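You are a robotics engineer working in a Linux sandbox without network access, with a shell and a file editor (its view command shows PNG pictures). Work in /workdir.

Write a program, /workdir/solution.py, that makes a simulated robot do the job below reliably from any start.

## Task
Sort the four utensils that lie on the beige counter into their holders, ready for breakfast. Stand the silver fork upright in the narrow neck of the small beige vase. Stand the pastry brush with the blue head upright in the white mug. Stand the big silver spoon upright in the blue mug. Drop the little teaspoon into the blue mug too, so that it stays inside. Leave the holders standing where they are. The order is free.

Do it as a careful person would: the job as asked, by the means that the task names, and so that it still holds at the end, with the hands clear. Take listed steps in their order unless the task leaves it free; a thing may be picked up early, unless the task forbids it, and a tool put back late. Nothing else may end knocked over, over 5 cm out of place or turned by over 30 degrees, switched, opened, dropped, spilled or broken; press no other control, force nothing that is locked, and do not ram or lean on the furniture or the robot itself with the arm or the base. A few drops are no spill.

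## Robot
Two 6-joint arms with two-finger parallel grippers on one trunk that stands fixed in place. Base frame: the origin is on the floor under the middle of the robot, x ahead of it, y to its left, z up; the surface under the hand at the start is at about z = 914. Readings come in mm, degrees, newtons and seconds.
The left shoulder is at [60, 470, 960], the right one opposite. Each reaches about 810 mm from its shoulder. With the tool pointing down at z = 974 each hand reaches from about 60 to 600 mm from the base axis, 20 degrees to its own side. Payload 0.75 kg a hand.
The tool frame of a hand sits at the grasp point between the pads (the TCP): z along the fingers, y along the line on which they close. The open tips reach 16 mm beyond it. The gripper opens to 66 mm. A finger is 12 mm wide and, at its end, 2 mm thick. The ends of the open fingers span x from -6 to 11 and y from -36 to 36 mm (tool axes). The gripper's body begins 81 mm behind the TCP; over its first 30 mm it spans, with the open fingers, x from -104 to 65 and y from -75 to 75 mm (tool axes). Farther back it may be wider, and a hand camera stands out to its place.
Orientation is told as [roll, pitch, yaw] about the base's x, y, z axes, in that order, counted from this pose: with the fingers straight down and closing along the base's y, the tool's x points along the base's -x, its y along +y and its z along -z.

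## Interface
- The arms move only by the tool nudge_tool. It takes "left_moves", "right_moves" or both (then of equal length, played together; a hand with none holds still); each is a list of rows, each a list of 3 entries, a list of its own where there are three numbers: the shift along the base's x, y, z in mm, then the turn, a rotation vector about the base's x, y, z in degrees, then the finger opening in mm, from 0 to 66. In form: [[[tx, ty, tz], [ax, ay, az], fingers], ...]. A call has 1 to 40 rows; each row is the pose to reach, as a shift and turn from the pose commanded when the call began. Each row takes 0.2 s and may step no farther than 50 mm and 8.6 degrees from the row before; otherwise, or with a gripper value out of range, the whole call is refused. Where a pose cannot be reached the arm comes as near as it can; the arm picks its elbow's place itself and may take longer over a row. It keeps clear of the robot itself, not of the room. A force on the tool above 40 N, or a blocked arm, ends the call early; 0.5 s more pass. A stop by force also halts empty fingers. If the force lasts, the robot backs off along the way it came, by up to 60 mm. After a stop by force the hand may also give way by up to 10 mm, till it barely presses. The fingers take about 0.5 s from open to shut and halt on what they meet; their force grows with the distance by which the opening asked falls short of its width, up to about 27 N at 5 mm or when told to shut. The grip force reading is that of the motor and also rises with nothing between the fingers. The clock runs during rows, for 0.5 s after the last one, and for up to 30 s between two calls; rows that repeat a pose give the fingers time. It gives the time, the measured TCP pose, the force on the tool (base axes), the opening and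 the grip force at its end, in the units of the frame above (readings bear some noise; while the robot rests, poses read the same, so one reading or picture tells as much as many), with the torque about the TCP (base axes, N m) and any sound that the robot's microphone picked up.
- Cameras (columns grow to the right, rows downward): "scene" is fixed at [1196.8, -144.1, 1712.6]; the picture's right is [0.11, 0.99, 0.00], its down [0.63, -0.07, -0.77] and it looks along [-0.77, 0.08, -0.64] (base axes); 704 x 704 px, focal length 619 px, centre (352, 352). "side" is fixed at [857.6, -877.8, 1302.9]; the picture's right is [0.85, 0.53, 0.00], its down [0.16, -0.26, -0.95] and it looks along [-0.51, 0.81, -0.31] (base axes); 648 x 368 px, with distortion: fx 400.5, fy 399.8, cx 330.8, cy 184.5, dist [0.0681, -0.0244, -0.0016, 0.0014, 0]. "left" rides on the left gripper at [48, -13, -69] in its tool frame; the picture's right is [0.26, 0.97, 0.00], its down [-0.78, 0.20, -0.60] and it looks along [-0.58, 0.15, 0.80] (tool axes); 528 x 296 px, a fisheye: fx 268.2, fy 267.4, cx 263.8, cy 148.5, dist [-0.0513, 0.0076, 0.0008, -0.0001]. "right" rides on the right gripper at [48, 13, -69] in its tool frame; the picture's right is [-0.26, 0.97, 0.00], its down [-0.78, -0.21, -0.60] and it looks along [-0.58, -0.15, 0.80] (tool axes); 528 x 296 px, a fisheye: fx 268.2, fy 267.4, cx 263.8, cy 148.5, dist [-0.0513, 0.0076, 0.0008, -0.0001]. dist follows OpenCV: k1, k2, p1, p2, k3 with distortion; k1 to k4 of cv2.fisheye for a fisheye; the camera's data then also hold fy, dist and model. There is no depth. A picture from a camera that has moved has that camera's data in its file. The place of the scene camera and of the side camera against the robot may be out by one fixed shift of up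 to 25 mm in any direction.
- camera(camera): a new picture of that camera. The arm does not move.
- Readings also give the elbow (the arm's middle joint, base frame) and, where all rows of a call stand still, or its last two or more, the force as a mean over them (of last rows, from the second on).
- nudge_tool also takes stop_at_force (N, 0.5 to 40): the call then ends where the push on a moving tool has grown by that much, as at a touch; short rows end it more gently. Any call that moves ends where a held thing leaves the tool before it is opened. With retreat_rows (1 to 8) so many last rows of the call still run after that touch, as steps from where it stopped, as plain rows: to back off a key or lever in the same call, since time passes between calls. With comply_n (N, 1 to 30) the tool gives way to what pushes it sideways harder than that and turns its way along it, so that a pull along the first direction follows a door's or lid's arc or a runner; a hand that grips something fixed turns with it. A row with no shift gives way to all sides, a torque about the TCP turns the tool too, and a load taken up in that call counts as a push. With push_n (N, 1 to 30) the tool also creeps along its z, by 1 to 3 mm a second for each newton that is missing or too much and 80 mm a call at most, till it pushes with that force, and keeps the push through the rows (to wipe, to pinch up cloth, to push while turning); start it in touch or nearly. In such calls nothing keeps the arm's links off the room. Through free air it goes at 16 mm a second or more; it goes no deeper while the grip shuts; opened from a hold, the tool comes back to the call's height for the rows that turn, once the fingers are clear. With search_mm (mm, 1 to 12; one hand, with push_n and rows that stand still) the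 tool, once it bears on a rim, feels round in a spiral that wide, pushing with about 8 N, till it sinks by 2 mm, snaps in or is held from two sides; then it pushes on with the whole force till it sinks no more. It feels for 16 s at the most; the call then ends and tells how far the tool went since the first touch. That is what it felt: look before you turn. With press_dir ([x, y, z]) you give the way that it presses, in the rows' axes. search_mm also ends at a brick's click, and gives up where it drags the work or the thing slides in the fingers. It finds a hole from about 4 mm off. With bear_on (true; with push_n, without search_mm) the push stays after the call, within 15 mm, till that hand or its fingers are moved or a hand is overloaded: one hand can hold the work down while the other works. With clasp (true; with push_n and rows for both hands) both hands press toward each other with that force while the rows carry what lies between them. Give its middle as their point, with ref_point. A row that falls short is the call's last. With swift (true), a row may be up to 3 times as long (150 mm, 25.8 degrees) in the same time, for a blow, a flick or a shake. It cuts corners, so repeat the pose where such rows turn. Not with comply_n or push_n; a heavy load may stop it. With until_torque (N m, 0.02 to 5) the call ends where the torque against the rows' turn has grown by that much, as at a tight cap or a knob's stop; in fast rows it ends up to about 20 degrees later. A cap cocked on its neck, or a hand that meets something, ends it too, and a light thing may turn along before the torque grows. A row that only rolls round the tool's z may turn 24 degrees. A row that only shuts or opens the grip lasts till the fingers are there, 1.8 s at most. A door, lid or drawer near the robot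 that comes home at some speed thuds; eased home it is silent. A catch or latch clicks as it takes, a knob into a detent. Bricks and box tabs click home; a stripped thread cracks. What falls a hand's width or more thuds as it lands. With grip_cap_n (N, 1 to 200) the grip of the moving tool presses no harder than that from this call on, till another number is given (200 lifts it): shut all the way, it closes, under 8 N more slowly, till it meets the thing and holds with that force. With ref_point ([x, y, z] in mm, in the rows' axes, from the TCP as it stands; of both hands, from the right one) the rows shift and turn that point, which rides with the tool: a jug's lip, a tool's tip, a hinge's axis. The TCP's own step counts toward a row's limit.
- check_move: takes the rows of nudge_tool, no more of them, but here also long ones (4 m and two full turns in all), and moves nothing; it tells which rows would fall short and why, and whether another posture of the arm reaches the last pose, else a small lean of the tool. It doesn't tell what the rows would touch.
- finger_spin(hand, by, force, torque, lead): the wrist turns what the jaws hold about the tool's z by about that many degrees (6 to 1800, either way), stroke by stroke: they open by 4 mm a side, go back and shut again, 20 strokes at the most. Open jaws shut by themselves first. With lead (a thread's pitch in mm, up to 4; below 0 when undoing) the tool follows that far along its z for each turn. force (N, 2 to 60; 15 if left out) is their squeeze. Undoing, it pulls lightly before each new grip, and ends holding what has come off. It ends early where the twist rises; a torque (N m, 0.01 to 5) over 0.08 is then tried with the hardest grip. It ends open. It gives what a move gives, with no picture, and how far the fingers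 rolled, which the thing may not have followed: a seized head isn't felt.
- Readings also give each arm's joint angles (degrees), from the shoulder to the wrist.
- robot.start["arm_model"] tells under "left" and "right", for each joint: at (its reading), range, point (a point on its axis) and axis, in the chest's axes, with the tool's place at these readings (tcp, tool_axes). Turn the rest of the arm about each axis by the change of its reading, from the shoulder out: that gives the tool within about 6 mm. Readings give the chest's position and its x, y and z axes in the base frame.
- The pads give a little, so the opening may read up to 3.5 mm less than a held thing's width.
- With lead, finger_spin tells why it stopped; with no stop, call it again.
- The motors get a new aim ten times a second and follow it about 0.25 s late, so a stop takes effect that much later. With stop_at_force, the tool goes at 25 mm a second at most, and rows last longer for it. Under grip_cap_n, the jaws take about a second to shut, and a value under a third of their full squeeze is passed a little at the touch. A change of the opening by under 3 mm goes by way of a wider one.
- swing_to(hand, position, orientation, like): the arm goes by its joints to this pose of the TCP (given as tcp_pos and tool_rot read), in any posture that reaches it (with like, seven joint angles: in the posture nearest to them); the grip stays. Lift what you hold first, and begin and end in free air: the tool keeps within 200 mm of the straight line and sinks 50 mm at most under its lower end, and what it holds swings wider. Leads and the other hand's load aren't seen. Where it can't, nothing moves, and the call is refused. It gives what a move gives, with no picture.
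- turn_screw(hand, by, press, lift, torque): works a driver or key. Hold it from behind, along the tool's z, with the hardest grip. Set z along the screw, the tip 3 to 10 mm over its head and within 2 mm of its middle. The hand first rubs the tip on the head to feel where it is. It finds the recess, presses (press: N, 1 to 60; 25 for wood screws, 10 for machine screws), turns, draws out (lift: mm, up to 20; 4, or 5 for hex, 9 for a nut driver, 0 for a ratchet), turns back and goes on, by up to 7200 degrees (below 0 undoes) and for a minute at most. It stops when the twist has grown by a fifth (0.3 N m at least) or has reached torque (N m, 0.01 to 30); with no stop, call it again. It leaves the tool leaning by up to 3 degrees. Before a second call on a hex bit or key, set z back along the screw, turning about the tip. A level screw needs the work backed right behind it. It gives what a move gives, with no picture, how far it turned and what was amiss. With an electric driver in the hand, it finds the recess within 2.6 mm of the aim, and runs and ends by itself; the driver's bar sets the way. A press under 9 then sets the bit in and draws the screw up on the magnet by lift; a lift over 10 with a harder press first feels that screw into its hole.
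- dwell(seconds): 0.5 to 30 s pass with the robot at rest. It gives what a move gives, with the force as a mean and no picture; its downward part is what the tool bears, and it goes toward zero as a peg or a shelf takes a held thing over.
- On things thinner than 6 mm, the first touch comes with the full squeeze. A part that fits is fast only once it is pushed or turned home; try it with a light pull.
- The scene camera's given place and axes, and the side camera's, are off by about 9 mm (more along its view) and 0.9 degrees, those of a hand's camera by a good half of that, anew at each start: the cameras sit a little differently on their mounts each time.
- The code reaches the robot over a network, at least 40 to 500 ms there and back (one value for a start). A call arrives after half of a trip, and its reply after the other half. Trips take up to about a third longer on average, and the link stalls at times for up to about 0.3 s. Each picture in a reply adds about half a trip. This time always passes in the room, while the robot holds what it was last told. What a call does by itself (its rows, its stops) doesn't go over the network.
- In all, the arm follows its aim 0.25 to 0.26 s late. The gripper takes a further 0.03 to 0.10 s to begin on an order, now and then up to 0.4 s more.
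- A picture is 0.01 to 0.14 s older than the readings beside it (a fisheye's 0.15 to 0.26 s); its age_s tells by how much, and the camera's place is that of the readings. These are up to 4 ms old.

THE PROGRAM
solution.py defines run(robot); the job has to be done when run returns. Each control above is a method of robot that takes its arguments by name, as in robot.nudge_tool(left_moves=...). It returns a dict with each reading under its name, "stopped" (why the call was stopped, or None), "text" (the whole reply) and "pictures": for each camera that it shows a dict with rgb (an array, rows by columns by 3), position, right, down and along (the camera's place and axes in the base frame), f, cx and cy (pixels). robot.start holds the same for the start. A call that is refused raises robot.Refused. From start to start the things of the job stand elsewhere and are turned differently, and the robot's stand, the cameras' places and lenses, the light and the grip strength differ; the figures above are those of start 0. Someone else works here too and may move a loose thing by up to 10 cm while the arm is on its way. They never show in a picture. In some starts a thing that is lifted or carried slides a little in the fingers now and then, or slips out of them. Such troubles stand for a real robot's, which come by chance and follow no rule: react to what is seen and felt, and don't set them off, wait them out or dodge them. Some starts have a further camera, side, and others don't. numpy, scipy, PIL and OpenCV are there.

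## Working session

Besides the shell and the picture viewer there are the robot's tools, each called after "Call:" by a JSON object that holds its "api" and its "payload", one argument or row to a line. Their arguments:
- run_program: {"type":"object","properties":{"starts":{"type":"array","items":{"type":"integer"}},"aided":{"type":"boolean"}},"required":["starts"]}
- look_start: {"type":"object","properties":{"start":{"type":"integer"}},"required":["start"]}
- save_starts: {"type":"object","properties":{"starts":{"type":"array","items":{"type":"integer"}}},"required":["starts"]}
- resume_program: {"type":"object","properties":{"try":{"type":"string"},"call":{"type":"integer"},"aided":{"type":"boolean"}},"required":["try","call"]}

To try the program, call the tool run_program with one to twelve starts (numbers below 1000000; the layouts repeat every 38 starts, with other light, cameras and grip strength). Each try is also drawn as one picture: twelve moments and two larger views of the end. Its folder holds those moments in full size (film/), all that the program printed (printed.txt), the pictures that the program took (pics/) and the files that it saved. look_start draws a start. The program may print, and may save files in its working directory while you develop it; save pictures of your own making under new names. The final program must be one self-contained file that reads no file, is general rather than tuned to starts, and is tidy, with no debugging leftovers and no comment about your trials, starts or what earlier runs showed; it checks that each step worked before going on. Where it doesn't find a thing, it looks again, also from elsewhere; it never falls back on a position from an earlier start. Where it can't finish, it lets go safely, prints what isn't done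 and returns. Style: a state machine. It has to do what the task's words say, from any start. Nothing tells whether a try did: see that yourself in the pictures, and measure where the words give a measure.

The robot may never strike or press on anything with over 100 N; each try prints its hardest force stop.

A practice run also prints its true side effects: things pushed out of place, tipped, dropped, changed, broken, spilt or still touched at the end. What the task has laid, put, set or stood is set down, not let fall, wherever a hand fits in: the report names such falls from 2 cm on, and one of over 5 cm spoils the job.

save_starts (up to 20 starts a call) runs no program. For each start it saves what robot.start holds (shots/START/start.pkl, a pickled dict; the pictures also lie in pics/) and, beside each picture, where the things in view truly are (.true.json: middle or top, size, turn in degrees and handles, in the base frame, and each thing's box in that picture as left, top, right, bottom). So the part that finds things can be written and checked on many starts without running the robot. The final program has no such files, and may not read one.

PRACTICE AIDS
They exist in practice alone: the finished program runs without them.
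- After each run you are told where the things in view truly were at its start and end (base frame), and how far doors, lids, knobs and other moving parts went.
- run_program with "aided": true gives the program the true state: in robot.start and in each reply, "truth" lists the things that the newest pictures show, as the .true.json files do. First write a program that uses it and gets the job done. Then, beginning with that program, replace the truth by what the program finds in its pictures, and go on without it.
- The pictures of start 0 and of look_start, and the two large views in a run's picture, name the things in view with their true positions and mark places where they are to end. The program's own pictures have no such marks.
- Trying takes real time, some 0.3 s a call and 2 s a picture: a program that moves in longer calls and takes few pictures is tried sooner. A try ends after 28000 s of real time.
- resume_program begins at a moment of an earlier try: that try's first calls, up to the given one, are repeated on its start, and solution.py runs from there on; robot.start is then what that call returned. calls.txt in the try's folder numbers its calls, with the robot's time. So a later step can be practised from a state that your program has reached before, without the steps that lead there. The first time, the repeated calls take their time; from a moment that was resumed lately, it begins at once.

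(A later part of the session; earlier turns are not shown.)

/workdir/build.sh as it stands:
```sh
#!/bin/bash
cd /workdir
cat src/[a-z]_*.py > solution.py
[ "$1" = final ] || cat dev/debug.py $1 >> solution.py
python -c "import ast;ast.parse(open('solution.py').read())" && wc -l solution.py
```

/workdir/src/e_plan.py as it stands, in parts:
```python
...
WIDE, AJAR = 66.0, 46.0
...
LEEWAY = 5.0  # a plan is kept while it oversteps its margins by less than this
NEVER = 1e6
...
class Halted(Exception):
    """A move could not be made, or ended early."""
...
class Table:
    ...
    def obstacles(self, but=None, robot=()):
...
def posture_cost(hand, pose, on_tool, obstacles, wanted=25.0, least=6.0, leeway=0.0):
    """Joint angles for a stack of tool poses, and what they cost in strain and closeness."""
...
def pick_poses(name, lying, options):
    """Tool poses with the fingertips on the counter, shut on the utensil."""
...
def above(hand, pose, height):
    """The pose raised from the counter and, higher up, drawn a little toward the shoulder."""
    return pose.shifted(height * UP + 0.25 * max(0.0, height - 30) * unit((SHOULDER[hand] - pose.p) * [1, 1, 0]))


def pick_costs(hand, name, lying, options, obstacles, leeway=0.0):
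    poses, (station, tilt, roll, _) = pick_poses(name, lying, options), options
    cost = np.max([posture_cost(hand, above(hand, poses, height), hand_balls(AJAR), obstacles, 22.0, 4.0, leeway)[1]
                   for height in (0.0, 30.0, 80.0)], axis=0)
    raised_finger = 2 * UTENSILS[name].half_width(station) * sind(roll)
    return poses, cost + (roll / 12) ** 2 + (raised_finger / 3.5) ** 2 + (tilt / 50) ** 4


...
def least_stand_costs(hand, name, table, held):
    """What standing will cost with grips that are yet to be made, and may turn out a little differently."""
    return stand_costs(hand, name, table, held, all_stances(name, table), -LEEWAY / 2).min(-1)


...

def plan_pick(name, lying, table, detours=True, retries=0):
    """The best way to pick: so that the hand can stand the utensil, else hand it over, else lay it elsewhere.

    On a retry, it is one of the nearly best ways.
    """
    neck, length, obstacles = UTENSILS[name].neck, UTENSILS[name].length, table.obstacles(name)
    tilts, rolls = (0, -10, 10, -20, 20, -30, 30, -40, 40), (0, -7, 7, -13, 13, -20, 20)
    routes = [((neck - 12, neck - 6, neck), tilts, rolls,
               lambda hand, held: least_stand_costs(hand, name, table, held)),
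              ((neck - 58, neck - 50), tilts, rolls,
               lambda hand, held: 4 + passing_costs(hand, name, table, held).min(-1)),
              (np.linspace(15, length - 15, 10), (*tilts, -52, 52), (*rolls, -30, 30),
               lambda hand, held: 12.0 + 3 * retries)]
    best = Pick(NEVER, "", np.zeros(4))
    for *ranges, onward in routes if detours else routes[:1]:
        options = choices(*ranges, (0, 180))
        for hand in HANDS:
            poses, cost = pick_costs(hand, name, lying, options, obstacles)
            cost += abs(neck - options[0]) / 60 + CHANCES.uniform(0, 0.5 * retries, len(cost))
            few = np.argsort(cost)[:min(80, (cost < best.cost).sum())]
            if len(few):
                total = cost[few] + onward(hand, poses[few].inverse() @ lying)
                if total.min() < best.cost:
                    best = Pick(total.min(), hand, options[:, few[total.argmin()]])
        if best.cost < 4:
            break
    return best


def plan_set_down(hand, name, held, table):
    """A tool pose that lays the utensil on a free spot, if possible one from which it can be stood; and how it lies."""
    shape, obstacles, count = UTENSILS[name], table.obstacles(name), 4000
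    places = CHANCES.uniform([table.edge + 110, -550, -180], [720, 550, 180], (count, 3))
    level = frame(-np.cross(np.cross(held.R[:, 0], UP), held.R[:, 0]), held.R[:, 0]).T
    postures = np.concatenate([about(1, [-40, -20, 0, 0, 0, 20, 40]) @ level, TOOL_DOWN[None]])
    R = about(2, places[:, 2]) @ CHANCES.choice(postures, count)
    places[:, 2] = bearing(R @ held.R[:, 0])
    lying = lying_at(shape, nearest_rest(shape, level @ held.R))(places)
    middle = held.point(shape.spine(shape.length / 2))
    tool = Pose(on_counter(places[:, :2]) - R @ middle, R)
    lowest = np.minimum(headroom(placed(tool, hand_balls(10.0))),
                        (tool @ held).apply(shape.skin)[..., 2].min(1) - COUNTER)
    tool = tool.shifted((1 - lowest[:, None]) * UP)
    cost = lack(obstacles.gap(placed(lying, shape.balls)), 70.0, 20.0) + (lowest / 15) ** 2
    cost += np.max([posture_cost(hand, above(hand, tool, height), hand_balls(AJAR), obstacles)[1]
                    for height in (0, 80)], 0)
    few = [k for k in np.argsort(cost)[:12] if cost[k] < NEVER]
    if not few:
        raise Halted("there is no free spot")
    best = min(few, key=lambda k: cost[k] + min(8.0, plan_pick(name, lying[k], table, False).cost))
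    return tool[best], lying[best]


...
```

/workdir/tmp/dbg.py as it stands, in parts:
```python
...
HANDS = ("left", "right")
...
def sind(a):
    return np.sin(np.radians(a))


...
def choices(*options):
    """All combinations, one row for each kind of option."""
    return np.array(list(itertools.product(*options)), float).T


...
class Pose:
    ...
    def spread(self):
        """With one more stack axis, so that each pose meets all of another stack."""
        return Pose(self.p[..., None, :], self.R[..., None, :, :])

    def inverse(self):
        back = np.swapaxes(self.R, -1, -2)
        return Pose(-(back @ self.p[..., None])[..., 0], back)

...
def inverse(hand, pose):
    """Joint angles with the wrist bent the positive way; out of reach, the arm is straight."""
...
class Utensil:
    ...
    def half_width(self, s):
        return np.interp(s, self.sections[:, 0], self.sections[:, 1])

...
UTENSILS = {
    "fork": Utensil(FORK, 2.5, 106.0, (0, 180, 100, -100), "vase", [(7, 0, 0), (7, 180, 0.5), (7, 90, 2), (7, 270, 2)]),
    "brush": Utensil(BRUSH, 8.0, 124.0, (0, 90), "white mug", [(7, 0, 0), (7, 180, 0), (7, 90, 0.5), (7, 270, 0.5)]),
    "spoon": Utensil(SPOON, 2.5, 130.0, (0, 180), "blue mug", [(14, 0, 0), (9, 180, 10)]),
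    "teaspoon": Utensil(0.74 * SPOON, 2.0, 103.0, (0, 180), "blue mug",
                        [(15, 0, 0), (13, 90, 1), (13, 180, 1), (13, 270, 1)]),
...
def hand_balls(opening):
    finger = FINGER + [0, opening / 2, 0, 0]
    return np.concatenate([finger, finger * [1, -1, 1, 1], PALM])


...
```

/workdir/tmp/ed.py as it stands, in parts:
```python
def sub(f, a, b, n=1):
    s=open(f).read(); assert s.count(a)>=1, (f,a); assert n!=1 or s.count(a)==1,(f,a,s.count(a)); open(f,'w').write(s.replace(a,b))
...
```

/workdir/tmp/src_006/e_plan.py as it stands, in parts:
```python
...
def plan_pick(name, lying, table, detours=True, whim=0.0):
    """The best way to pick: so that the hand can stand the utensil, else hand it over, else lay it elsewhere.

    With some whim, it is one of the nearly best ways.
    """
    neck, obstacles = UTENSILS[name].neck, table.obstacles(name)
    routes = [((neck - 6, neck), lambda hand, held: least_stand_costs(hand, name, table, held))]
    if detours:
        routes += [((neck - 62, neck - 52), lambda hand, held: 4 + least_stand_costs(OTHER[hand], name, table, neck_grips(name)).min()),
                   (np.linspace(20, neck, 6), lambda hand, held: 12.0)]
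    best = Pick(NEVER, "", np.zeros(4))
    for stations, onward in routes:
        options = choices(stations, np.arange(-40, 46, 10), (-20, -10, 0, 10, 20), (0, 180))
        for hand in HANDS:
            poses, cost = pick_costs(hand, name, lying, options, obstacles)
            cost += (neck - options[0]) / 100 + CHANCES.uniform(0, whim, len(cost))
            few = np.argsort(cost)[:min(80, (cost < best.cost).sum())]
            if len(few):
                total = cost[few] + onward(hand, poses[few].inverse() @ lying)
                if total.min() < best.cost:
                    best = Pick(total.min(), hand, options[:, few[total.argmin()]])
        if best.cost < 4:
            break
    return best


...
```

```bash
cd /workdir && sed -n 88,112p src/a_geom.py; grep -n "def lying_at" -A14 src/d_sight.py; PYTHONPATH=tmp python - <<'E'
from ed import *
f='src/e_plan.py'
sub(f,'''def pick_costs(hand, name, lying, options, obstacles, leeway=0.0):
    poses, (station, tilt, roll, _) = pick_poses(name, lying, options), options
    cost = np.max([posture_cost(hand, above(hand, poses, height), hand_balls(AJAR), obstacles, 22.0, 4.0, leeway)[1]
                   for height in (0.0, 30.0, 80.0)], axis=0)
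    raised_finger = 2 * UTENSILS[name].half_width(station) * sind(roll)
    return poses, cost + (roll / 12) ** 2 + (raised_finger / 3.5) ** 2 + (tilt / 50) ** 4
''','''def stoop_costs(hand, poses, obstacles, leeway=0.0):
    """What it costs to bring the open fingers down to each of these poses at the counter."""
    return np.max([posture_cost(hand, above(hand, poses, height), hand_balls(AJAR), obstacles, 22.0, 4.0, leeway)[1]
                   for height in (0.0, 30.0, 80.0)], axis=0)


def pick_costs(hand, name, lying, options, obstacles, leeway=0.0):
    poses, (station, tilt, roll, _) = pick_poses(name, lying, options), options
    raised_finger = 2 * UTENSILS[name].half_width(station) * sind(roll)
    slant = (roll / 12) ** 2 + (raised_finger / 3.5) ** 2 + (tilt / 50) ** 4
    return poses, stoop_costs(hand, poses, obstacles, leeway) + slant
''')
sub(f,'def plan_pick(name, lying, table, detours=True, retries=0):','def plan_pick(name, lying, table, retries):')
sub(f,'in routes if detours else routes[:1]:','in routes:')
sub(f,'''def plan_set_down(hand''','''def repick_costs(name, lying, table):
    """For a stack of places of a lying utensil: the least that it costs to pick it there and stand it."""
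    options = choices((UTENSILS[name].neck,), range(-30, 31, 10), (0,), (0, 180))
    held = pick_poses(name, lying[0], options).inverse() @ lying[0]
    return np.min([stoop_costs(hand, lying.spread() @ held.inverse(), table.obstacles(name), -LEEWAY)
                   + least_stand_costs(hand, name, table, held) for hand in HANDS], axis=(0, 2))


def plan_set_down(hand''')
sub(f,'''    few = [k for k in np.argsort(cost)[:12] if cost[k] < NEVER]
    if not few:
        raise Halted("there is no free spot")
    best = min(few, key=lambda k: cost[k] + min(8.0, plan_pick(name, lying[k], table, False).cost))
''','''    few = [k for k in np.argsort(cost)[:500] if cost[k] < min(cost.min() + 2.5, NEVER)]
    if not few:
        raise Halted("there is no free spot")
    best = few[np.argmin(2 * cost[few] + np.minimum(repick_costs(name, lying[few], table), 10.0))]
''')
E
grep -n "plan_pick" src/*.py dev/*.py; cat > tmp/evl.sh <<'E'
cat /workdir/src/[a-z]_*.py /workdir/dev/debug.py > /workdir/tmp/dbg.py
export OMP_NUM_THREADS=1 OPENBLAS_NUM_THREADS=1
python tmp/ev.py $1 > tmp/oa.txt 2>&1 &
python tmp/ev.py $2 > tmp/ob.txt 2>&1; wait
sort -n tmp/oa.txt tmp/ob.txt
E
bash tmp/evl.sh "26 26 26 2" "32 51 64 26" | cut -c1-260
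```

```text
    y = unit(np.cross(z, x_hint))
    return np.stack([np.cross(y, z), y, np.broadcast_to(z, y.shape)], -1)


class Pose:
    """A place p and axes R, or stacks of them."""

    def __init__(self, p, R):
        self.p, self.R = np.asarray(p, float), np.asarray(R, float)

    def __matmul__(self, other):
        return Pose(self.p + (self.R @ other.p[..., None])[..., 0], self.R @ other.R)

    def __getitem__(self, index):
        return Pose(self.p[index], self.R[index])

    def spread(self):
        """With one more stack axis, so that each pose meets all of another stack."""
        return Pose(self.p[..., None, :], self.R[..., None, :, :])

    def inverse(self):
        back = np.swapaxes(self.R, -1, -2)
        return Pose(-(back @ self.p[..., None])[..., 0], back)

    def apply(self, points):
257:def lying_at(shape, roll):
258-    """Poses of a utensil that rests on the counter with this roll, from (x, y, yaw) of its middle."""
259-    rest = Pose([-shape.length / 2, 0, 0], about(0, roll))
260-    if roll:
261-        tilted = Pose(np.zeros(3), about(1, np.linspace(-12, 12, 97))) @ rest
262-        depths = shape.thickness / 2 * abs(cosd(roll)) - tilted.apply(shape.skin)[..., 2].min(1)
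263-        rest = tilted[depths.argmin()].shifted(depths.min() * UP)
264-    return lambda place: Pose(on_counter(place[..., :2]), about(2, place[..., 2])) @ rest
265-
266-
267-def nearest_rest(shape, axes):
268-    return shape.rests[np.argmax(axes[2, 1] * sind(shape.rests) + axes[2, 2] * cosd(shape.rests))]
269-
270-
271-def place_of(name, lying):
src/e_plan.py:220:def plan_pick(name, lying, table, retries):
src/g_job.py:217:            pick = plan_pick(name, table.lying[name], table, retries=max(0, self.visits["approach", name] - 1))
dev/debug.py:71:_wrap(globals(), 'plan_pick', lambda r, n, l, t, d=True, retries=0: d and print('   plan', n, r))
Interrupted in carry: the arm fell short
Interrupted in carry: the arm fell short
Interrupted in hand_over: the arm fell short
2  134 19s H fo:L az300/0 c0.2 d5 t22 | br:R az100/180 c0.0 d0 t37 | SET sp:L az200/0 c0.0 d0 t-13 | te:L az60/0 c2.5 fing46 own-7 d9 t3 |
26  131 11s SET sp:R az250/0 c0.2 d0 t7 | te:L az120/0 c3.9 fing43 own-8 d9 t-8 | fo:R az250/0 c0.7 d2 t-12 | H br:L az140/180 c0.5 d0 t-7 |
26  134 11s SET sp:R az250/0 c0.2 d0 t6 | te:L az120/0 c3.9 fing43 own-8 d9 t-8 | fo:R az250/0 c0.7 d2 t-12 | H br:L az140/180 c0.5 d0 t-7 |
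26  136 11s SET sp:R az250/0 c0.2 d0 t6 | te:L az120/0 c3.9 fing43 own-8 d9 t-8 | rec fo:R az250/0 c0.7 d2 t-12 | H br:L az140/180 c0.5 d0 t-7 |
26  143 11s SET sp:R az250/0 c0.2 d0 t6 | te:L az120/0 c3.9 fing43 own-8 d9 t-8 | rec fo:R az250/0 c0.7 d2 t-12 | H rec br:L az140/180 c0.5 d0 t-8 |
32  136 13s H fo:L az130/180 c0.7 d1 t18 | br:R az260/0 c0.0 d0 t23 | sp:L az200/0 c0.0 d0 t-13 | SET te:L az60/0 c2.4 fing53 own-7 d8 t13 |
51  123 19s bl->[456 149] fo:R az240/0 c0.5 d1 t-2 | br:R az300/0 c0.0 d0 t13 | SET sp:L az80/0 c0.0 d0 t-13 | te:L az220/0 c2.4 fing54 own-7 d8 t13 |
64  139 11s wh->[ 493 -249] SET sp:R az250/0 c0.2 d0 t6 | te:L az120/0 c3.9 fing43 own-8 d9 t-8 | fo:R az250/0 c0.7 d2 t-12 | H SET br:R az270/0 c0.0 d0 t-6 |
```

```bash
cd /workdir && ./build.sh final && awk 'length>120' solution.py | wc -l; python -m pyflakes solution.py 2>&1 | head; cp solution.py tmp/final_035.py && rm -rf tmp/src_035 && cp -r src tmp/src_035
```

```text
2027 solution.py
0
python3.13: No module named pyflakes
```

Call:
{"api": "run_program", "payload": {
  "starts": [407,445,482,412,366,365,382,408,375,355,346,351]
}}

```text
start 407: the program ran to its end; ended at 443 s after 202 calls; force stops 0; side effects: none; picture: runs/035_start407/film.png
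truly, at the start (base frame, mm): spoon middle [469.0, 214.0, 923.0], turned 177.0 degrees; mug middle [621.0, -16.0, 961.0], turned -12.0 degrees; fork middle [555.0, -419.0, 925.0], turned 132.0 degrees; small vase middle [680.0, -118.0, 959.0], turned -105.0 degrees; pastry brush middle [384.0, -285.0, 920.0], turned -94.0 degrees; mug middle [407.0, -37.0, 961.0], turned 21.0 degrees; teaspoon middle [624.0, 187.0, 921.0], turned 89.0 degrees
truly, at the end (base frame, mm): spoon middle [592.0, 16.0, 1013.0], turned -70.0 degrees; mug middle [621.0, -16.0, 961.0], turned -12.0 degrees; fork middle [661.0, -116.0, 1008.0], turned 178.0 degrees; small vase middle [680.0, -118.0, 959.0], turned -105.0 degrees; pastry brush middle [357.0, -45.0, 1023.0], turned -174.0 degrees; mug middle [407.0, -37.0, 961.0], turned 21.0 degrees; teaspoon middle [602.0, -39.0, 989.0], turned 94.0 degrees
truly, parts that move: dial turns from 0 (shut) to 355 (open) degrees: 0 at the start, 0 to 0 on the way, 0 at the end

start 445: the program ran to its end; ended at 384 s after 195 calls; force stops 0; side effects: none; picture: runs/035_start445/film.png
truly, at the start (base frame, mm): spoon middle [469.0, 214.0, 923.0], turned 177.0 degrees; mug middle [621.0, -16.0, 961.0], turned -12.0 degrees; fork middle [555.0, -419.0, 925.0], turned 132.0 degrees; small vase middle [680.0, -118.0, 959.0], turned -105.0 degrees; pastry brush middle [384.0, -285.0, 920.0], turned -94.0 degrees; mug middle [407.0, -37.0, 961.0], turned 21.0 degrees; teaspoon middle [624.0, 187.0, 921.0], turned 89.0 degrees
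truly, at the end (base frame, mm): spoon middle [595.0, 17.0, 1014.0], turned -70.0 degrees; mug middle [621.0, -16.0, 961.0], turned -12.0 degrees; fork middle [671.0, -135.0, 1008.0], turned -120.0 degrees; small vase middle [680.0, -118.0, 959.0], turned -105.0 degrees; pastry brush middle [357.0, -41.0, 1023.0], turned -178.0 degrees; mug middle [407.0, -37.0, 961.0], turned 21.0 degrees; teaspoon middle [599.0, -40.0, 988.0], turned 94.0 degrees
truly, parts that move: dial turns from 0 (shut) to 355 (open) degrees: 0 at the start, 0 to 0 on the way, 0 at the end; utensil drawer slides from 0 (shut) to 380 (open) mm: 0 at the start, 0 to 0 on the way, 0 at the end; towel drawer slides from 0 (shut) to 380 (open) mm: 0 at the start, 0 to 0 on the way, 0 at the end; cutlery drawer slides from 0 (shut) to 380 (open) mm: 0 at the start, 0 to 0 on the way, 0 at the end

start 482: the program ran to its end; ended at 506 s after 222 calls; force stops 0; side effects: none; picture: runs/035_start482/film.png
truly, at the start (base frame, mm): spoon middle [565.0, 67.0, 923.0], turned -167.0 degrees; mug middle [659.0, -51.0, 961.0], turned 88.0 degrees; fork middle [644.0, -454.0, 925.0], turned 75.0 degrees; small vase middle [678.0, -172.0, 959.0], turned -100.0 degrees; pastry brush middle [700.0, -293.0, 920.0], turned -5.0 degrees; mug middle [514.0, -159.0, 961.0], turned 109.0 degrees; teaspoon middle [529.0, 261.0, 921.0], turned -86.0 degrees
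truly, at the end (base frame, mm): spoon middle [648.0, -97.0, 1014.0], turned 68.0 degrees; mug middle [659.0, -51.0, 961.0], turned 88.0 degrees; fork middle [672.0, -190.0, 1008.0], turned -116.0 degrees; small vase middle [678.0, -172.0, 959.0], turned -100.0 degrees; pastry brush middle [529.0, -207.0, 1024.0], turned -81.0 degrees; mug middle [514.0, -159.0, 961.0], turned 109.0 degrees; teaspoon middle [642.0, -47.0, 988.0], turned -56.0 degrees
truly, parts that move: dial turns from 0 (shut) to 355 (open) degrees: 0 at the start, 0 to 0 on the way, 0 at the end

start 412: the program ran to its end; ended at 438 s after 215 calls; force stops 0; side effects: none; picture: runs/035_start412/film.png
truly, at the start (base frame, mm): spoon middle [508.0, 357.0, 923.0], turned -154.0 degrees; mug middle [481.0, 116.0, 961.0], turned -46.0 degrees; fork middle [584.0, -309.0, 925.0], turned -39.0 degrees; small vase middle [704.0, 149.0, 959.0], turned -25.0 degrees; pastry brush middle [546.0, -124.0, 920.0], turned 180.0 degrees; mug middle [520.0, -18.0, 961.0], turned 165.0 degrees; teaspoon middle [671.0, 330.0, 921.0], turned 91.0 degrees; towel drawer middle [486.0, -493.0, 751.0], slid to 0.0 (shut 0.0, open 380.0)
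truly, at the end (base frame, mm): spoon middle [441.0, 114.0, 1014.0], turned 26.0 degrees; mug middle [481.0, 116.0, 961.0], turned -46.0 degrees; fork middle [690.0, 156.0, 1011.0], turned 132.0 degrees; small vase middle [704.0, 149.0, 959.0], turned -25.0 degrees; pastry brush middle [534.0, -56.0, 1023.0], turned -88.0 degrees; mug middle [520.0, -18.0, 961.0], turned 165.0 degrees; teaspoon middle [484.0, 143.0, 983.0], turned -107.0 degrees; towel drawer middle [486.0, -493.0, 751.0], slid to 0.0 (shut 0.0, open 380.0); cutlery drawer middle [486.0, 522.0, 751.0], slid to 0.0 (shut 0.0, open 380.0)
truly, parts that move: towel drawer slides from 0 (shut) to 380 (open) mm: 0 at the start, 0 to 0 on the way, 0 at the end; dial turns from 0 (shut) to 355 (open) degrees: 0 at the start, 0 to 0 on the way, 0 at the end; cutlery drawer slides from 0 (shut) to 380 (open) mm: 0 at the start, 0 to 0 on the way, 0 at the end

start 366: the program ran to its end; ended at 606 s after 283 calls; force stops 11, the hardest at 40 N; side effects: mug was pushed out of place; picture: runs/035_start366/film.png
truly, at the start (base frame, mm): spoon middle [642.0, 69.0, 923.0], turned 173.0 degrees; mug middle [459.0, 29.0, 961.0], turned 129.0 degrees; fork middle [623.0, -398.0, 925.0], turned -125.0 degrees; small vase middle [670.0, -139.0, 959.0], turned 123.0 degrees; pastry brush middle [511.0, -261.0, 920.0], turned -5.0 degrees; mug middle [405.0, -159.0, 961.0], turned -154.0 degrees; teaspoon middle [605.0, 185.0, 921.0], turned 137.0 degrees
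truly, at the end (base frame, mm): spoon middle [663.0, 70.0, 923.0], turned 173.0 degrees; mug middle [516.0, 85.0, 961.0], turned 149.0 degrees; fork middle [650.0, -141.0, 1013.0], turned 179.0 degrees; small vase middle [670.0, -139.0, 959.0], turned 123.0 degrees; pastry brush middle [390.0, -138.0, 1023.0], turned 162.0 degrees; mug middle [405.0, -159.0, 961.0], turned -154.0 degrees; teaspoon middle [536.0, 48.0, 989.0], turned 106.0 degrees
truly, parts that move: dial turns from 0 (shut) to 355 (open) degrees: 0 at the start, 0 to 0 on the way, 0 at the end
Interrupted in grasp: stopped in row 1 (left hand): the force on the tool passed its limit at 40 N (the readings are from after the stop); the commanded pose is now the measured one
Interrupted in grasp: stopped in row 1 (left hand): the force on the tool passed its limit at 40 N (the readings are from after the stop); the commanded pose is now the measured one
Interrupted in grasp: stopped in row 1 (left hand): the force on the tool passed its limit at 40 N (the readings are from after the stop); the commanded pose is now the measured one
Interrupted in grasp: stopped in row 5 (left hand): the force on the tool passed its limit at 40 N (the readings are from after the stop); the commanded pose is now the measured one
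Interrupted in grasp: stopped in row 6 (left hand): the force on the tool passed its limit at 40 N (the readings are from after the stop); the commanded pose is now the measured one
Interrupted in approach: stopped in row 3 (left hand): the force on the tool passed its limit at 40 N (the readings are from after the stop); the commanded pose is now the measured one
Interrupted in grasp: stopped in row 5 (left hand): the force on the tool passed its limit at 40 N (the readings are from after the stop); the commanded pose is now the measured one
Interrupted in approach: stopped in row 3 (left hand): the force on the tool passed its limit at 40 N (the readings are from after the stop); the commanded pose is now the measured one
Interrupted in grasp: stopped in row 2 (left hand): the force on the tool passed its limit at 40 N (the readings are from after the stop); the commanded pose is now the measured one
Interrupted in approach: stopped in row 6 (left hand): the force on the tool passed its limit at 40 N (the readings are from after the stop); the commanded pose is now the measured one
Interrupted in grasp: stopped in row 3 (left hand): the force on the tool passed its limit at 40 N (the readings are from after the stop); the commanded pose is now the measured one
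Interrupted in recover: a pose is out of reach
Interrupted in recover: a pose is out of reach
Interrupted in recover: a pose is out of reach
Interrupted in recover: a pose is out of reach
Interrupted in recover: a pose is out of reach
Not done: the spoon is not seen in the blue mug.

start 365: the program ran to its end; ended at 419 s after 189 calls; force stops 0; side effects: none; picture: runs/035_start365/film.png
truly, at the start (base frame, mm): spoon middle [450.0, 204.0, 923.0], turned 0.0 degrees; mug middle [330.0, 93.0, 961.0], turned -170.0 degrees; fork middle [381.0, -288.0, 925.0], turned 40.0 degrees; small vase middle [485.0, 114.0, 959.0], turned -128.0 degrees; pastry brush middle [474.0, -140.0, 920.0], turned -5.0 degrees; mug middle [420.0, -34.0, 961.0], turned -38.0 degrees; teaspoon middle [465.0, 316.0, 921.0], turned 158.0 degrees; cutlery drawer middle [486.0, 472.0, 751.0], slid to 0.0 (shut 0.0, open 380.0)
truly, at the end (base frame, mm): spoon middle [354.0, 125.0, 1013.0], turned -99.0 degrees; mug middle [330.0, 93.0, 961.0], turned -170.0 degrees; fork middle [485.0, 94.0, 1012.0], turned -95.0 degrees; small vase middle [485.0, 114.0, 959.0], turned -128.0 degrees; pastry brush middle [372.0, -22.0, 1022.0], turned -180.0 degrees; mug middle [420.0, -34.0, 961.0], turned -38.0 degrees; teaspoon middle [360.0, 72.0, 989.0], turned 100.0 degrees; cutlery drawer middle [486.0, 472.0, 751.0], slid to 0.0 (shut 0.0, open 380.0)
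truly, parts that move: cutlery drawer slides from 0 (shut) to 380 (open) mm: 0 at the start, 0 to 0 on the way, 0 at the end; dial turns from 0 (shut) to 355 (open) degrees: 0 at the start, 0 to 0 on the way, 0 at the end; utensil drawer slides from 0 (shut) to 380 (open) mm: 0 at the start, 0 to 0 on the way, 0 at the end

start 382: the program ran to its end; ended at 777 s after 298 calls; force stops 0; side effects: none; picture: runs/035_start382/film.png
truly, at the start (base frame, mm): spoon middle [643.0, 269.0, 923.0], turned 164.0 degrees; mug middle [493.0, 98.0, 961.0], turned -67.0 degrees; fork middle [429.0, -290.0, 925.0], turned -110.0 degrees; small vase middle [615.0, 122.0, 959.0], turned 148.0 degrees; pastry brush middle [609.0, -154.0, 920.0], turned 169.0 degrees; mug middle [422.0, -61.0, 961.0], turned 162.0 degrees; teaspoon middle [487.0, 350.0, 921.0], turned -118.0 degrees
truly, at the end (base frame, mm): spoon middle [489.0, 146.0, 1012.0], turned -107.0 degrees; mug middle [493.0, 98.0, 961.0], turned -67.0 degrees; fork middle [625.0, 106.0, 1008.0], turned -54.0 degrees; small vase middle [615.0, 122.0, 959.0], turned 148.0 degrees; pastry brush middle [435.0, -35.0, 1024.0], turned 100.0 degrees; mug middle [422.0, -61.0, 961.0], turned 162.0 degrees; teaspoon middle [498.0, 90.0, 988.0], turned 133.0 degrees
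truly, parts that move: dial turns from 0 (shut) to 355 (open) degrees: 0 at the start, 0 to 0 on the way, 0 at the end; utensil drawer slides from 0 (shut) to 380 (open) mm: 0 at the start, 0 to 0 on the way, 0 at the end; cutlery drawer slides from 0 (shut) to 380 (open) mm: 0 at the start, 0 to 0 on the way, 0 at the end
Interrupted in grasp: stopped in row 8 (right hand): the held thing left the tool; the commanded pose is now the measured one
Interrupted in recover: stopped in row 1 (left hand): the held thing left the tool; the commanded pose is now the measured one
Interrupted in grasp: stopped in row 9 (left hand): the held thing left the tool; the commanded pose is now the measured one

start 408: the program ran to its end; ended at 446 s after 219 calls; force stops 0; side effects: none; picture: runs/035_start408/film.png
truly, at the start (base frame, mm): spoon middle [471.0, 180.0, 923.0], turned 81.0 degrees; mug middle [454.0, 10.0, 961.0], turned 180.0 degrees; fork middle [555.0, -350.0, 925.0], turned 125.0 degrees; small vase middle [624.0, 40.0, 959.0], turned 46.0 degrees; pastry brush middle [492.0, -220.0, 920.0], turned 0.0 degrees; mug middle [454.0, -117.0, 961.0], turned 140.0 degrees; teaspoon middle [395.0, 304.0, 921.0], turned 86.0 degrees
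truly, at the end (base frame, mm): spoon middle [478.0, 40.0, 1013.0], turned -103.0 degrees; mug middle [454.0, 10.0, 961.0], turned 180.0 degrees; fork middle [616.0, 23.0, 1008.0], turned -111.0 degrees; small vase middle [624.0, 40.0, 959.0], turned 46.0 degrees; pastry brush middle [461.0, -97.0, 1024.0], turned 107.0 degrees; mug middle [454.0, -117.0, 961.0], turned 140.0 degrees; teaspoon middle [481.0, -14.0, 988.0], turned 126.0 degrees; cutlery drawer middle [486.0, 422.0, 751.0], slid to 0.0 (shut 0.0, open 380.0)
truly, parts that move: dial turns from 0 (shut) to 355 (open) degrees: 0 at the start, 0 to 0 on the way, 0 at the end; cutlery drawer slides from 0 (shut) to 380 (open) mm: 0 at the start, 0 to 0 on the way, 0 at the end
Interrupted in grasp: stopped in row 9 (right hand): the held thing left the tool; the commanded pose is now the measured one

start 375: the program ran to its end; ended at 561 s after 260 calls; force stops 0; side effects: none; picture: runs/035_start375/film.png
truly, at the start (base frame, mm): spoon middle [460.0, 221.0, 923.0], turned -1.0 degrees; mug middle [419.0, 54.0, 961.0], turned -15.0 degrees; fork middle [422.0, -300.0, 925.0], turned -174.0 degrees; small vase middle [639.0, 64.0, 959.0], turned 18.0 degrees; pastry brush middle [450.0, -194.0, 920.0], turned 0.0 degrees; mug middle [394.0, -77.0, 961.0], turned 27.0 degrees; teaspoon middle [532.0, 330.0, 921.0], turned -39.0 degrees; towel drawer middle [486.0, -493.0, 751.0], slid to 0.0 (shut 0.0, open 380.0)
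truly, at the end (base frame, mm): spoon middle [408.0, 88.0, 1014.0], turned -102.0 degrees; mug middle [419.0, 54.0, 961.0], turned -15.0 degrees; fork middle [625.0, 51.0, 1009.0], turned -142.0 degrees; small vase middle [639.0, 64.0, 959.0], turned 18.0 degrees; pastry brush middle [395.0, -114.0, 1023.0], turned -61.0 degrees; mug middle [394.0, -77.0, 961.0], turned 27.0 degrees; teaspoon middle [379.0, 43.0, 988.0], turned 30.0 degrees; cutlery drawer middle [486.0, 522.0, 751.0], slid to 0.0 (shut 0.0, open 380.0); towel drawer middle [486.0, -493.0, 751.0], slid to 0.0 (shut 0.0, open 380.0)
truly, parts that move: towel drawer slides from 0 (shut) to 380 (open) mm: 0 at the start, 0 to 0 on the way, 0 at the end; dial turns from 0 (shut) to 355 (open) degrees: 0 at the start, 0 to 0 on the way, 0 at the end; utensil drawer slides from 0 (shut) to 380 (open) mm: 0 at the start, 0 to 0 on the way, 0 at the end; cutlery drawer slides from 0 (shut) to 380 (open) mm: 0 at the start, 0 to 0 on the way, 0 at the end

start 355: the program ran to its end; ended at 437 s after 196 calls; force stops 0; side effects: none; picture: runs/035_start355/film.png
truly, at the start (base frame, mm): spoon middle [597.0, 236.0, 923.0], turned 146.0 degrees; mug middle [440.0, 83.0, 961.0], turned -177.0 degrees; fork middle [533.0, -224.0, 925.0], turned -24.0 degrees; small vase middle [630.0, 22.0, 959.0], turned 117.0 degrees; pastry brush middle [558.0, -94.0, 920.0], turned -163.0 degrees; mug middle [378.0, -76.0, 961.0], turned 119.0 degrees; teaspoon middle [349.0, 418.0, 921.0], turned -99.0 degrees
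truly, at the end (base frame, mm): spoon middle [480.0, 104.0, 1014.0], turned -146.0 degrees; mug middle [440.0, 83.0, 961.0], turned -177.0 degrees; fork middle [621.0, 6.0, 1008.0], turned -123.0 degrees; small vase middle [630.0, 22.0, 959.0], turned 117.0 degrees; pastry brush middle [402.0, -122.0, 1023.0], turned -66.0 degrees; mug middle [378.0, -76.0, 961.0], turned 119.0 degrees; teaspoon middle [435.0, 73.0, 986.0], turned 32.0 degrees; cutlery drawer middle [486.0, 422.0, 751.0], slid to 0.0 (shut 0.0, open 380.0)
truly, parts that move: dial turns from 0 (shut) to 355 (open) degrees: 0 at the start, 0 to 0 on the way, 0 at the end; cutlery drawer slides from 0 (shut) to 380 (open) mm: 0 at the start, 0 to 0 on the way, 0 at the end; utensil drawer slides from 0 (shut) to 380 (open) mm: 0 at the start, 0 to 0 on the way, 0 at the end

start 346: the program ran to its end; ended at 413 s after 192 calls; force stops 0; side effects: none; picture: runs/035_start346/film.png
truly, at the start (base frame, mm): spoon middle [459.0, 200.0, 923.0], turned -17.0 degrees; mug middle [512.0, 80.0, 961.0], turned 0.0 degrees; fork middle [496.0, -272.0, 925.0], turned -35.0 degrees; small vase middle [666.0, 62.0, 959.0], turned 153.0 degrees; pastry brush middle [550.0, -149.0, 920.0], turned 5.0 degrees; mug middle [521.0, -38.0, 961.0], turned -90.0 degrees; teaspoon middle [537.0, 372.0, 921.0], turned 104.0 degrees
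truly, at the end (base frame, mm): spoon middle [489.0, 110.0, 1014.0], turned -81.0 degrees; mug middle [512.0, 80.0, 961.0], turned 0.0 degrees; fork middle [659.0, 77.0, 1009.0], turned 115.0 degrees; small vase middle [666.0, 62.0, 959.0], turned 153.0 degrees; pastry brush middle [489.0, -12.0, 1024.0], turned 169.0 degrees; mug middle [521.0, -38.0, 961.0], turned -90.0 degrees; teaspoon middle [489.0, 53.0, 989.0], turned 59.0 degrees
truly, parts that move: dial turns from 0 (shut) to 355 (open) degrees: 0 at the start, 0 to 0 on the way, 0 at the end; cutlery drawer slides from 0 (shut) to 380 (open) mm: 0 at the start, 0 to 0 on the way, 0 at the end; utensil drawer slides from 0 (shut) to 380 (open) mm: 0 at the start, 0 to 0 on the way, 0 at the end

start 351: the program ran to its end; ended at 409 s after 204 calls; force stops 0; side effects: none; picture: runs/035_start351/film.png
truly, at the start (base frame, mm): spoon middle [604.0, 272.0, 923.0], turned 6.0 degrees; mug middle [515.0, 147.0, 961.0], turned 172.0 degrees; fork middle [557.0, -291.0, 925.0], turned 61.0 degrees; small vase middle [674.0, 134.0, 959.0], turned -59.0 degrees; pastry brush middle [457.0, -51.0, 920.0], turned 174.0 degrees; mug middle [541.0, 40.0, 961.0], turned 180.0 degrees; teaspoon middle [606.0, 470.0, 921.0], turned 28.0 degrees
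truly, at the end (base frame, mm): spoon middle [531.0, 175.0, 1013.0], turned -87.0 degrees; mug middle [515.0, 147.0, 961.0], turned 172.0 degrees; fork middle [661.0, 141.0, 1011.0], turned 120.0 degrees; small vase middle [674.0, 134.0, 959.0], turned -59.0 degrees; pastry brush middle [554.0, 7.0, 1023.0], turned -98.0 degrees; mug middle [541.0, 40.0, 961.0], turned 180.0 degrees; teaspoon middle [557.0, 136.0, 987.0], turned -172.0 degrees
truly, parts that move: dial turns from 0 (shut) to 355 (open) degrees: 0 at the start, 0 to 0 on the way, 0 at the end
```

View /workdir/runs/035_start366/film.png

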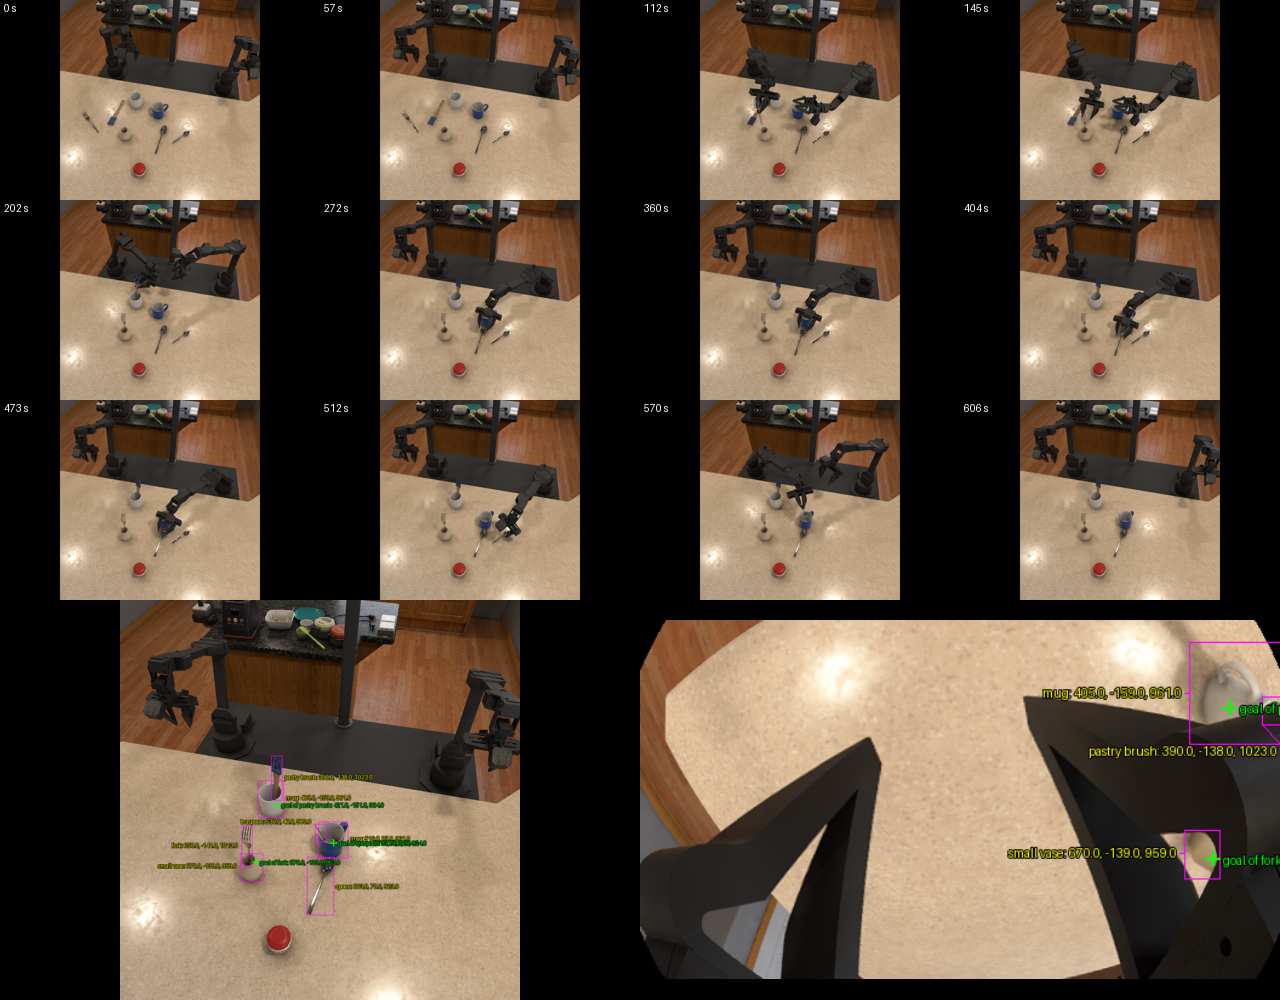

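```bash
cd /workdir; ls runs/035_start366/pics | grep png | paste -sd' '; awk '{print $1,$2,substr($4,1,1)}' runs/035_start366/calls.txt | paste -sd'|'; cat runs/035_start366/pics/000_left.json; cat runs/035_start366/printed.txt | wc
```

```text
000_left.png 000_right.png 000_scene.png 000_side.png 004_left.png 005_right.png 009_left.png 010_right.png 017_left.png 018_right.png 022_left.png 023_right.png 026_left.png 027_right.png 030_scene.png 033_scene.png 034_right.png 036_scene.png 037_right.png 050_scene.png 051_left.png 057_scene.png 058_left.png 065_scene.png 066_left.png 077_scene.png 078_left.png 079_right.png 083_scene.png 084_right.png 086_scene.png 087_right.png 098_scene.png 099_left.png 102_scene.png 103_left.png 107_scene.png 108_left.png 117_scene.png 118_left.png 119_right.png 124_scene.png 125_left.png 128_scene.png 129_left.png 143_scene.png 144_left.png 146_scene.png 147_left.png 159_scene.png 160_left.png 162_scene.png 163_left.png 176_scene.png 177_left.png 179_scene.png 180_left.png 189_scene.png 190_left.png 193_scene.png 194_left.png 206_scene.png 207_left.png 210_scene.png 211_left.png 225_scene.png 226_left.png 228_scene.png 229_left.png 246_scene.png 247_left.png 256_scene.png 257_left.png 259_scene.png 260_left.png 263_scene.png 264_left.png 274_scene.png 275_right.png 277_scene.png 278_right.png 288_scene.png 289_left.png 292_scene.png 293_left.png 297_scene.png 298_left.png 306_scene.png 307_left.png 308_right.png 311_scene.png 312_left.png 313_right.png
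1 6.5 n|2 8.5 n|3 8.7 c|4 9.1 c|5 15.6 n|6 20.1 n|7 20.4 c|8 20.8 c|9 26.7 n|10 33.4 n|11 34.8 n|12 35.0 c|13 35.5 c|14 41.8 n|15 46.3 n|16 46.6 c|17 47.0 c|18 50.2 n|19 50.5 c|20 50.9 c|21 57.4 n|22 57.6 c|23 80.4 n|24 80.6 c|25 81.0 c|26 84.9 n|27 85.2 c|28 85.6 c|29 87.9 n|30 89.2 n|31 91.2 n|32 92.9 n|33 95.1 n|34 97.7 n|35 105.7 n|36 112.0 n|37 112.3 c|38 112.7 c|39 115.8 n|40 117.1 n|41 119.1 n|42 120.4 n|43 120.7 c|44 121.1 c|45 123.2 n|46 124.5 n|47 126.7 n|48 128.9 n|49 130.2 n|50 130.5 c|51 130.9 c|52 133.6 n|53 134.9 n|54 136.3 n|55 137.7 n|56 139.1 n|57 140.9 n|58 142.6 n|59 145.2 n|60 145.4 c|61 145.8 c|62 146.2 c|63 154.3 n|64 160.1 n|65 160.3 c|66 160.7 c|67 164.6 n|68 164.8 c|69 165.2 c|70 167.5 n|71 168.8 n|72 170.8 n|73 172.6 n|74 174.8 n|75 177.3 n|76 183.9 n|77 188.3 n|78 188.6 c|79 188.9 c|80 192.1 n|81 194.0 n|82 194.3 c|83 194.7 c|84 196.8 n|85 198.9 n|86 201.3 n|87 201.5 c|88 201.9 c|89 204.6 n|90 205.9 n|91 207.3 n|92 208.7 n|93 210.5 n|94 212.2 n|95 214.8 n|96 215.0 c|97 215.4 c|98 215.8 c|99 232.1 n|100 233.1 n|101 237.4 n|102 237.7 c|103 238.1 c|104 242.0 n|105 243.3 n|106 243.6 c|107 244.0 c|108 246.3 n|109 248.3 n|110 250.2 n|111 252.4 n|112 254.7 n|113 256.5 n|114 257.6 n|115 259.8 n|116 262.5 n|117 264.1 n|118 271.5 n|119 271.7 c|120 272.1 c|121 276.1 n|122 276.4 c|123 276.8 c|124 279.1 n|125 281.1 n|126 283.0 n|127 285.0 n|128 287.3 n|129 288.4 n|130 290.3 n|131 293.1 n|132 294.6 n|133 301.9 n|134 302.2 c|135 302.6 c|136 306.6 n|137 306.9 c|138 307.2 c|139 309.6 n|140 311.5 n|141 313.5 n|142 315.6 n|143 318.0 n|144 319.8 n|145 320.9 n|146 323.3 n|147 326.0 n|148 327.6 n|149 335.5 n|150 335.8 c|151 336.2 c|152 340.2 n|153 340.5 c|154 340.8 c|155 343.2 n|156 345.1 n|157 346.8 n|158 348.8 n|159 351.5 n|160 353.1 n|161 360.2 n|162 360.5 c|163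 360.9 c|164 365.0 n|165 366.4 n|166 366.6 c|167 367.1 c|168 369.4 n|169 371.3 n|170 373.2 n|171 375.8 n|172 378.5 n|173 380.1 n|174 387.5 n|175 389.0 n|176 390.6 n|177 397.8 n|178 398.1 c|179 398.4 c|180 402.5 n|181 403.8 n|182 404.1 c|183 404.4 c|184 406.8 n|185 408.7 n|186 410.7 n|187 412.9 n|188 414.6 n|189 417.2 n|190 419.9 n|191 421.4 n|192 428.7 n|193 430.2 n|194 431.8 n|195 439.2 n|196 439.4 c|197 439.8 c|198 443.6 n|199 443.9 c|200 444.2 c|201 446.6 n|202 448.6 n|203 450.5 n|204 452.5 n|205 454.8 n|206 456.6 n|207 458.3 n|208 459.4 n|209 461.0 n|210 463.8 n|211 465.3 n|212 472.7 n|213 474.2 n|214 475.8 n|215 482.8 n|216 483.0 c|217 483.4 c|218 487.5 n|219 489.3 n|220 490.9 n|221 492.4 n|222 494.0 n|223 495.5 n|224 497.1 n|225 502.0 n|226 502.2 c|227 502.6 c|228 506.1 n|229 506.3 c|230 506.7 c|231 510.6 n|232 512.0 n|233 512.2 c|234 512.6 c|235 514.3 n|236 515.7 n|237 517.0 n|238 518.8 n|239 520.9 n|240 523.5 n|241 529.7 n|242 533.8 n|243 535.2 n|244 535.4 c|245 535.8 c|246 538.5 n|247 538.8 c|248 539.2 c|249 541.9 n|250 543.2 n|251 545.2 n|252 546.5 n|253 548.3 n|254 551.0 n|255 557.2 n|256 560.6 n|257 564.6 n|258 564.9 c|259 565.3 c|260 568.3 n|261 570.2 n|262 570.5 c|263 570.9 c|264 573.1 n|265 575.3 n|266 577.6 n|267 577.9 c|268 578.3 c|269 580.2 n|270 581.6 n|271 583.0 n|272 584.3 n|273 586.1 n|274 587.8 n|275 590.4 n|276 590.6 c|277 591.0 c|278 591.4 c|279 596.1 n|280 605.0 n|281 605.2 c|282 605.6 c|283 606.0 c
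{"position": [253.7, 456.4, 1262.0], "right": [-0.2557, 0.9667, 0.0011], "down": [0.7799, 0.2057, 0.5911], "along": [0.5712, 0.152, -0.8066], "f": 268.2, "cx": 263.8, "cy": 148.5, "fy": 267.4, "dist": [-0.0513, 0.0076, 0.0008, -0.0001], "model": "fisheye", "age_s": 0.218}     17     441    2295
```

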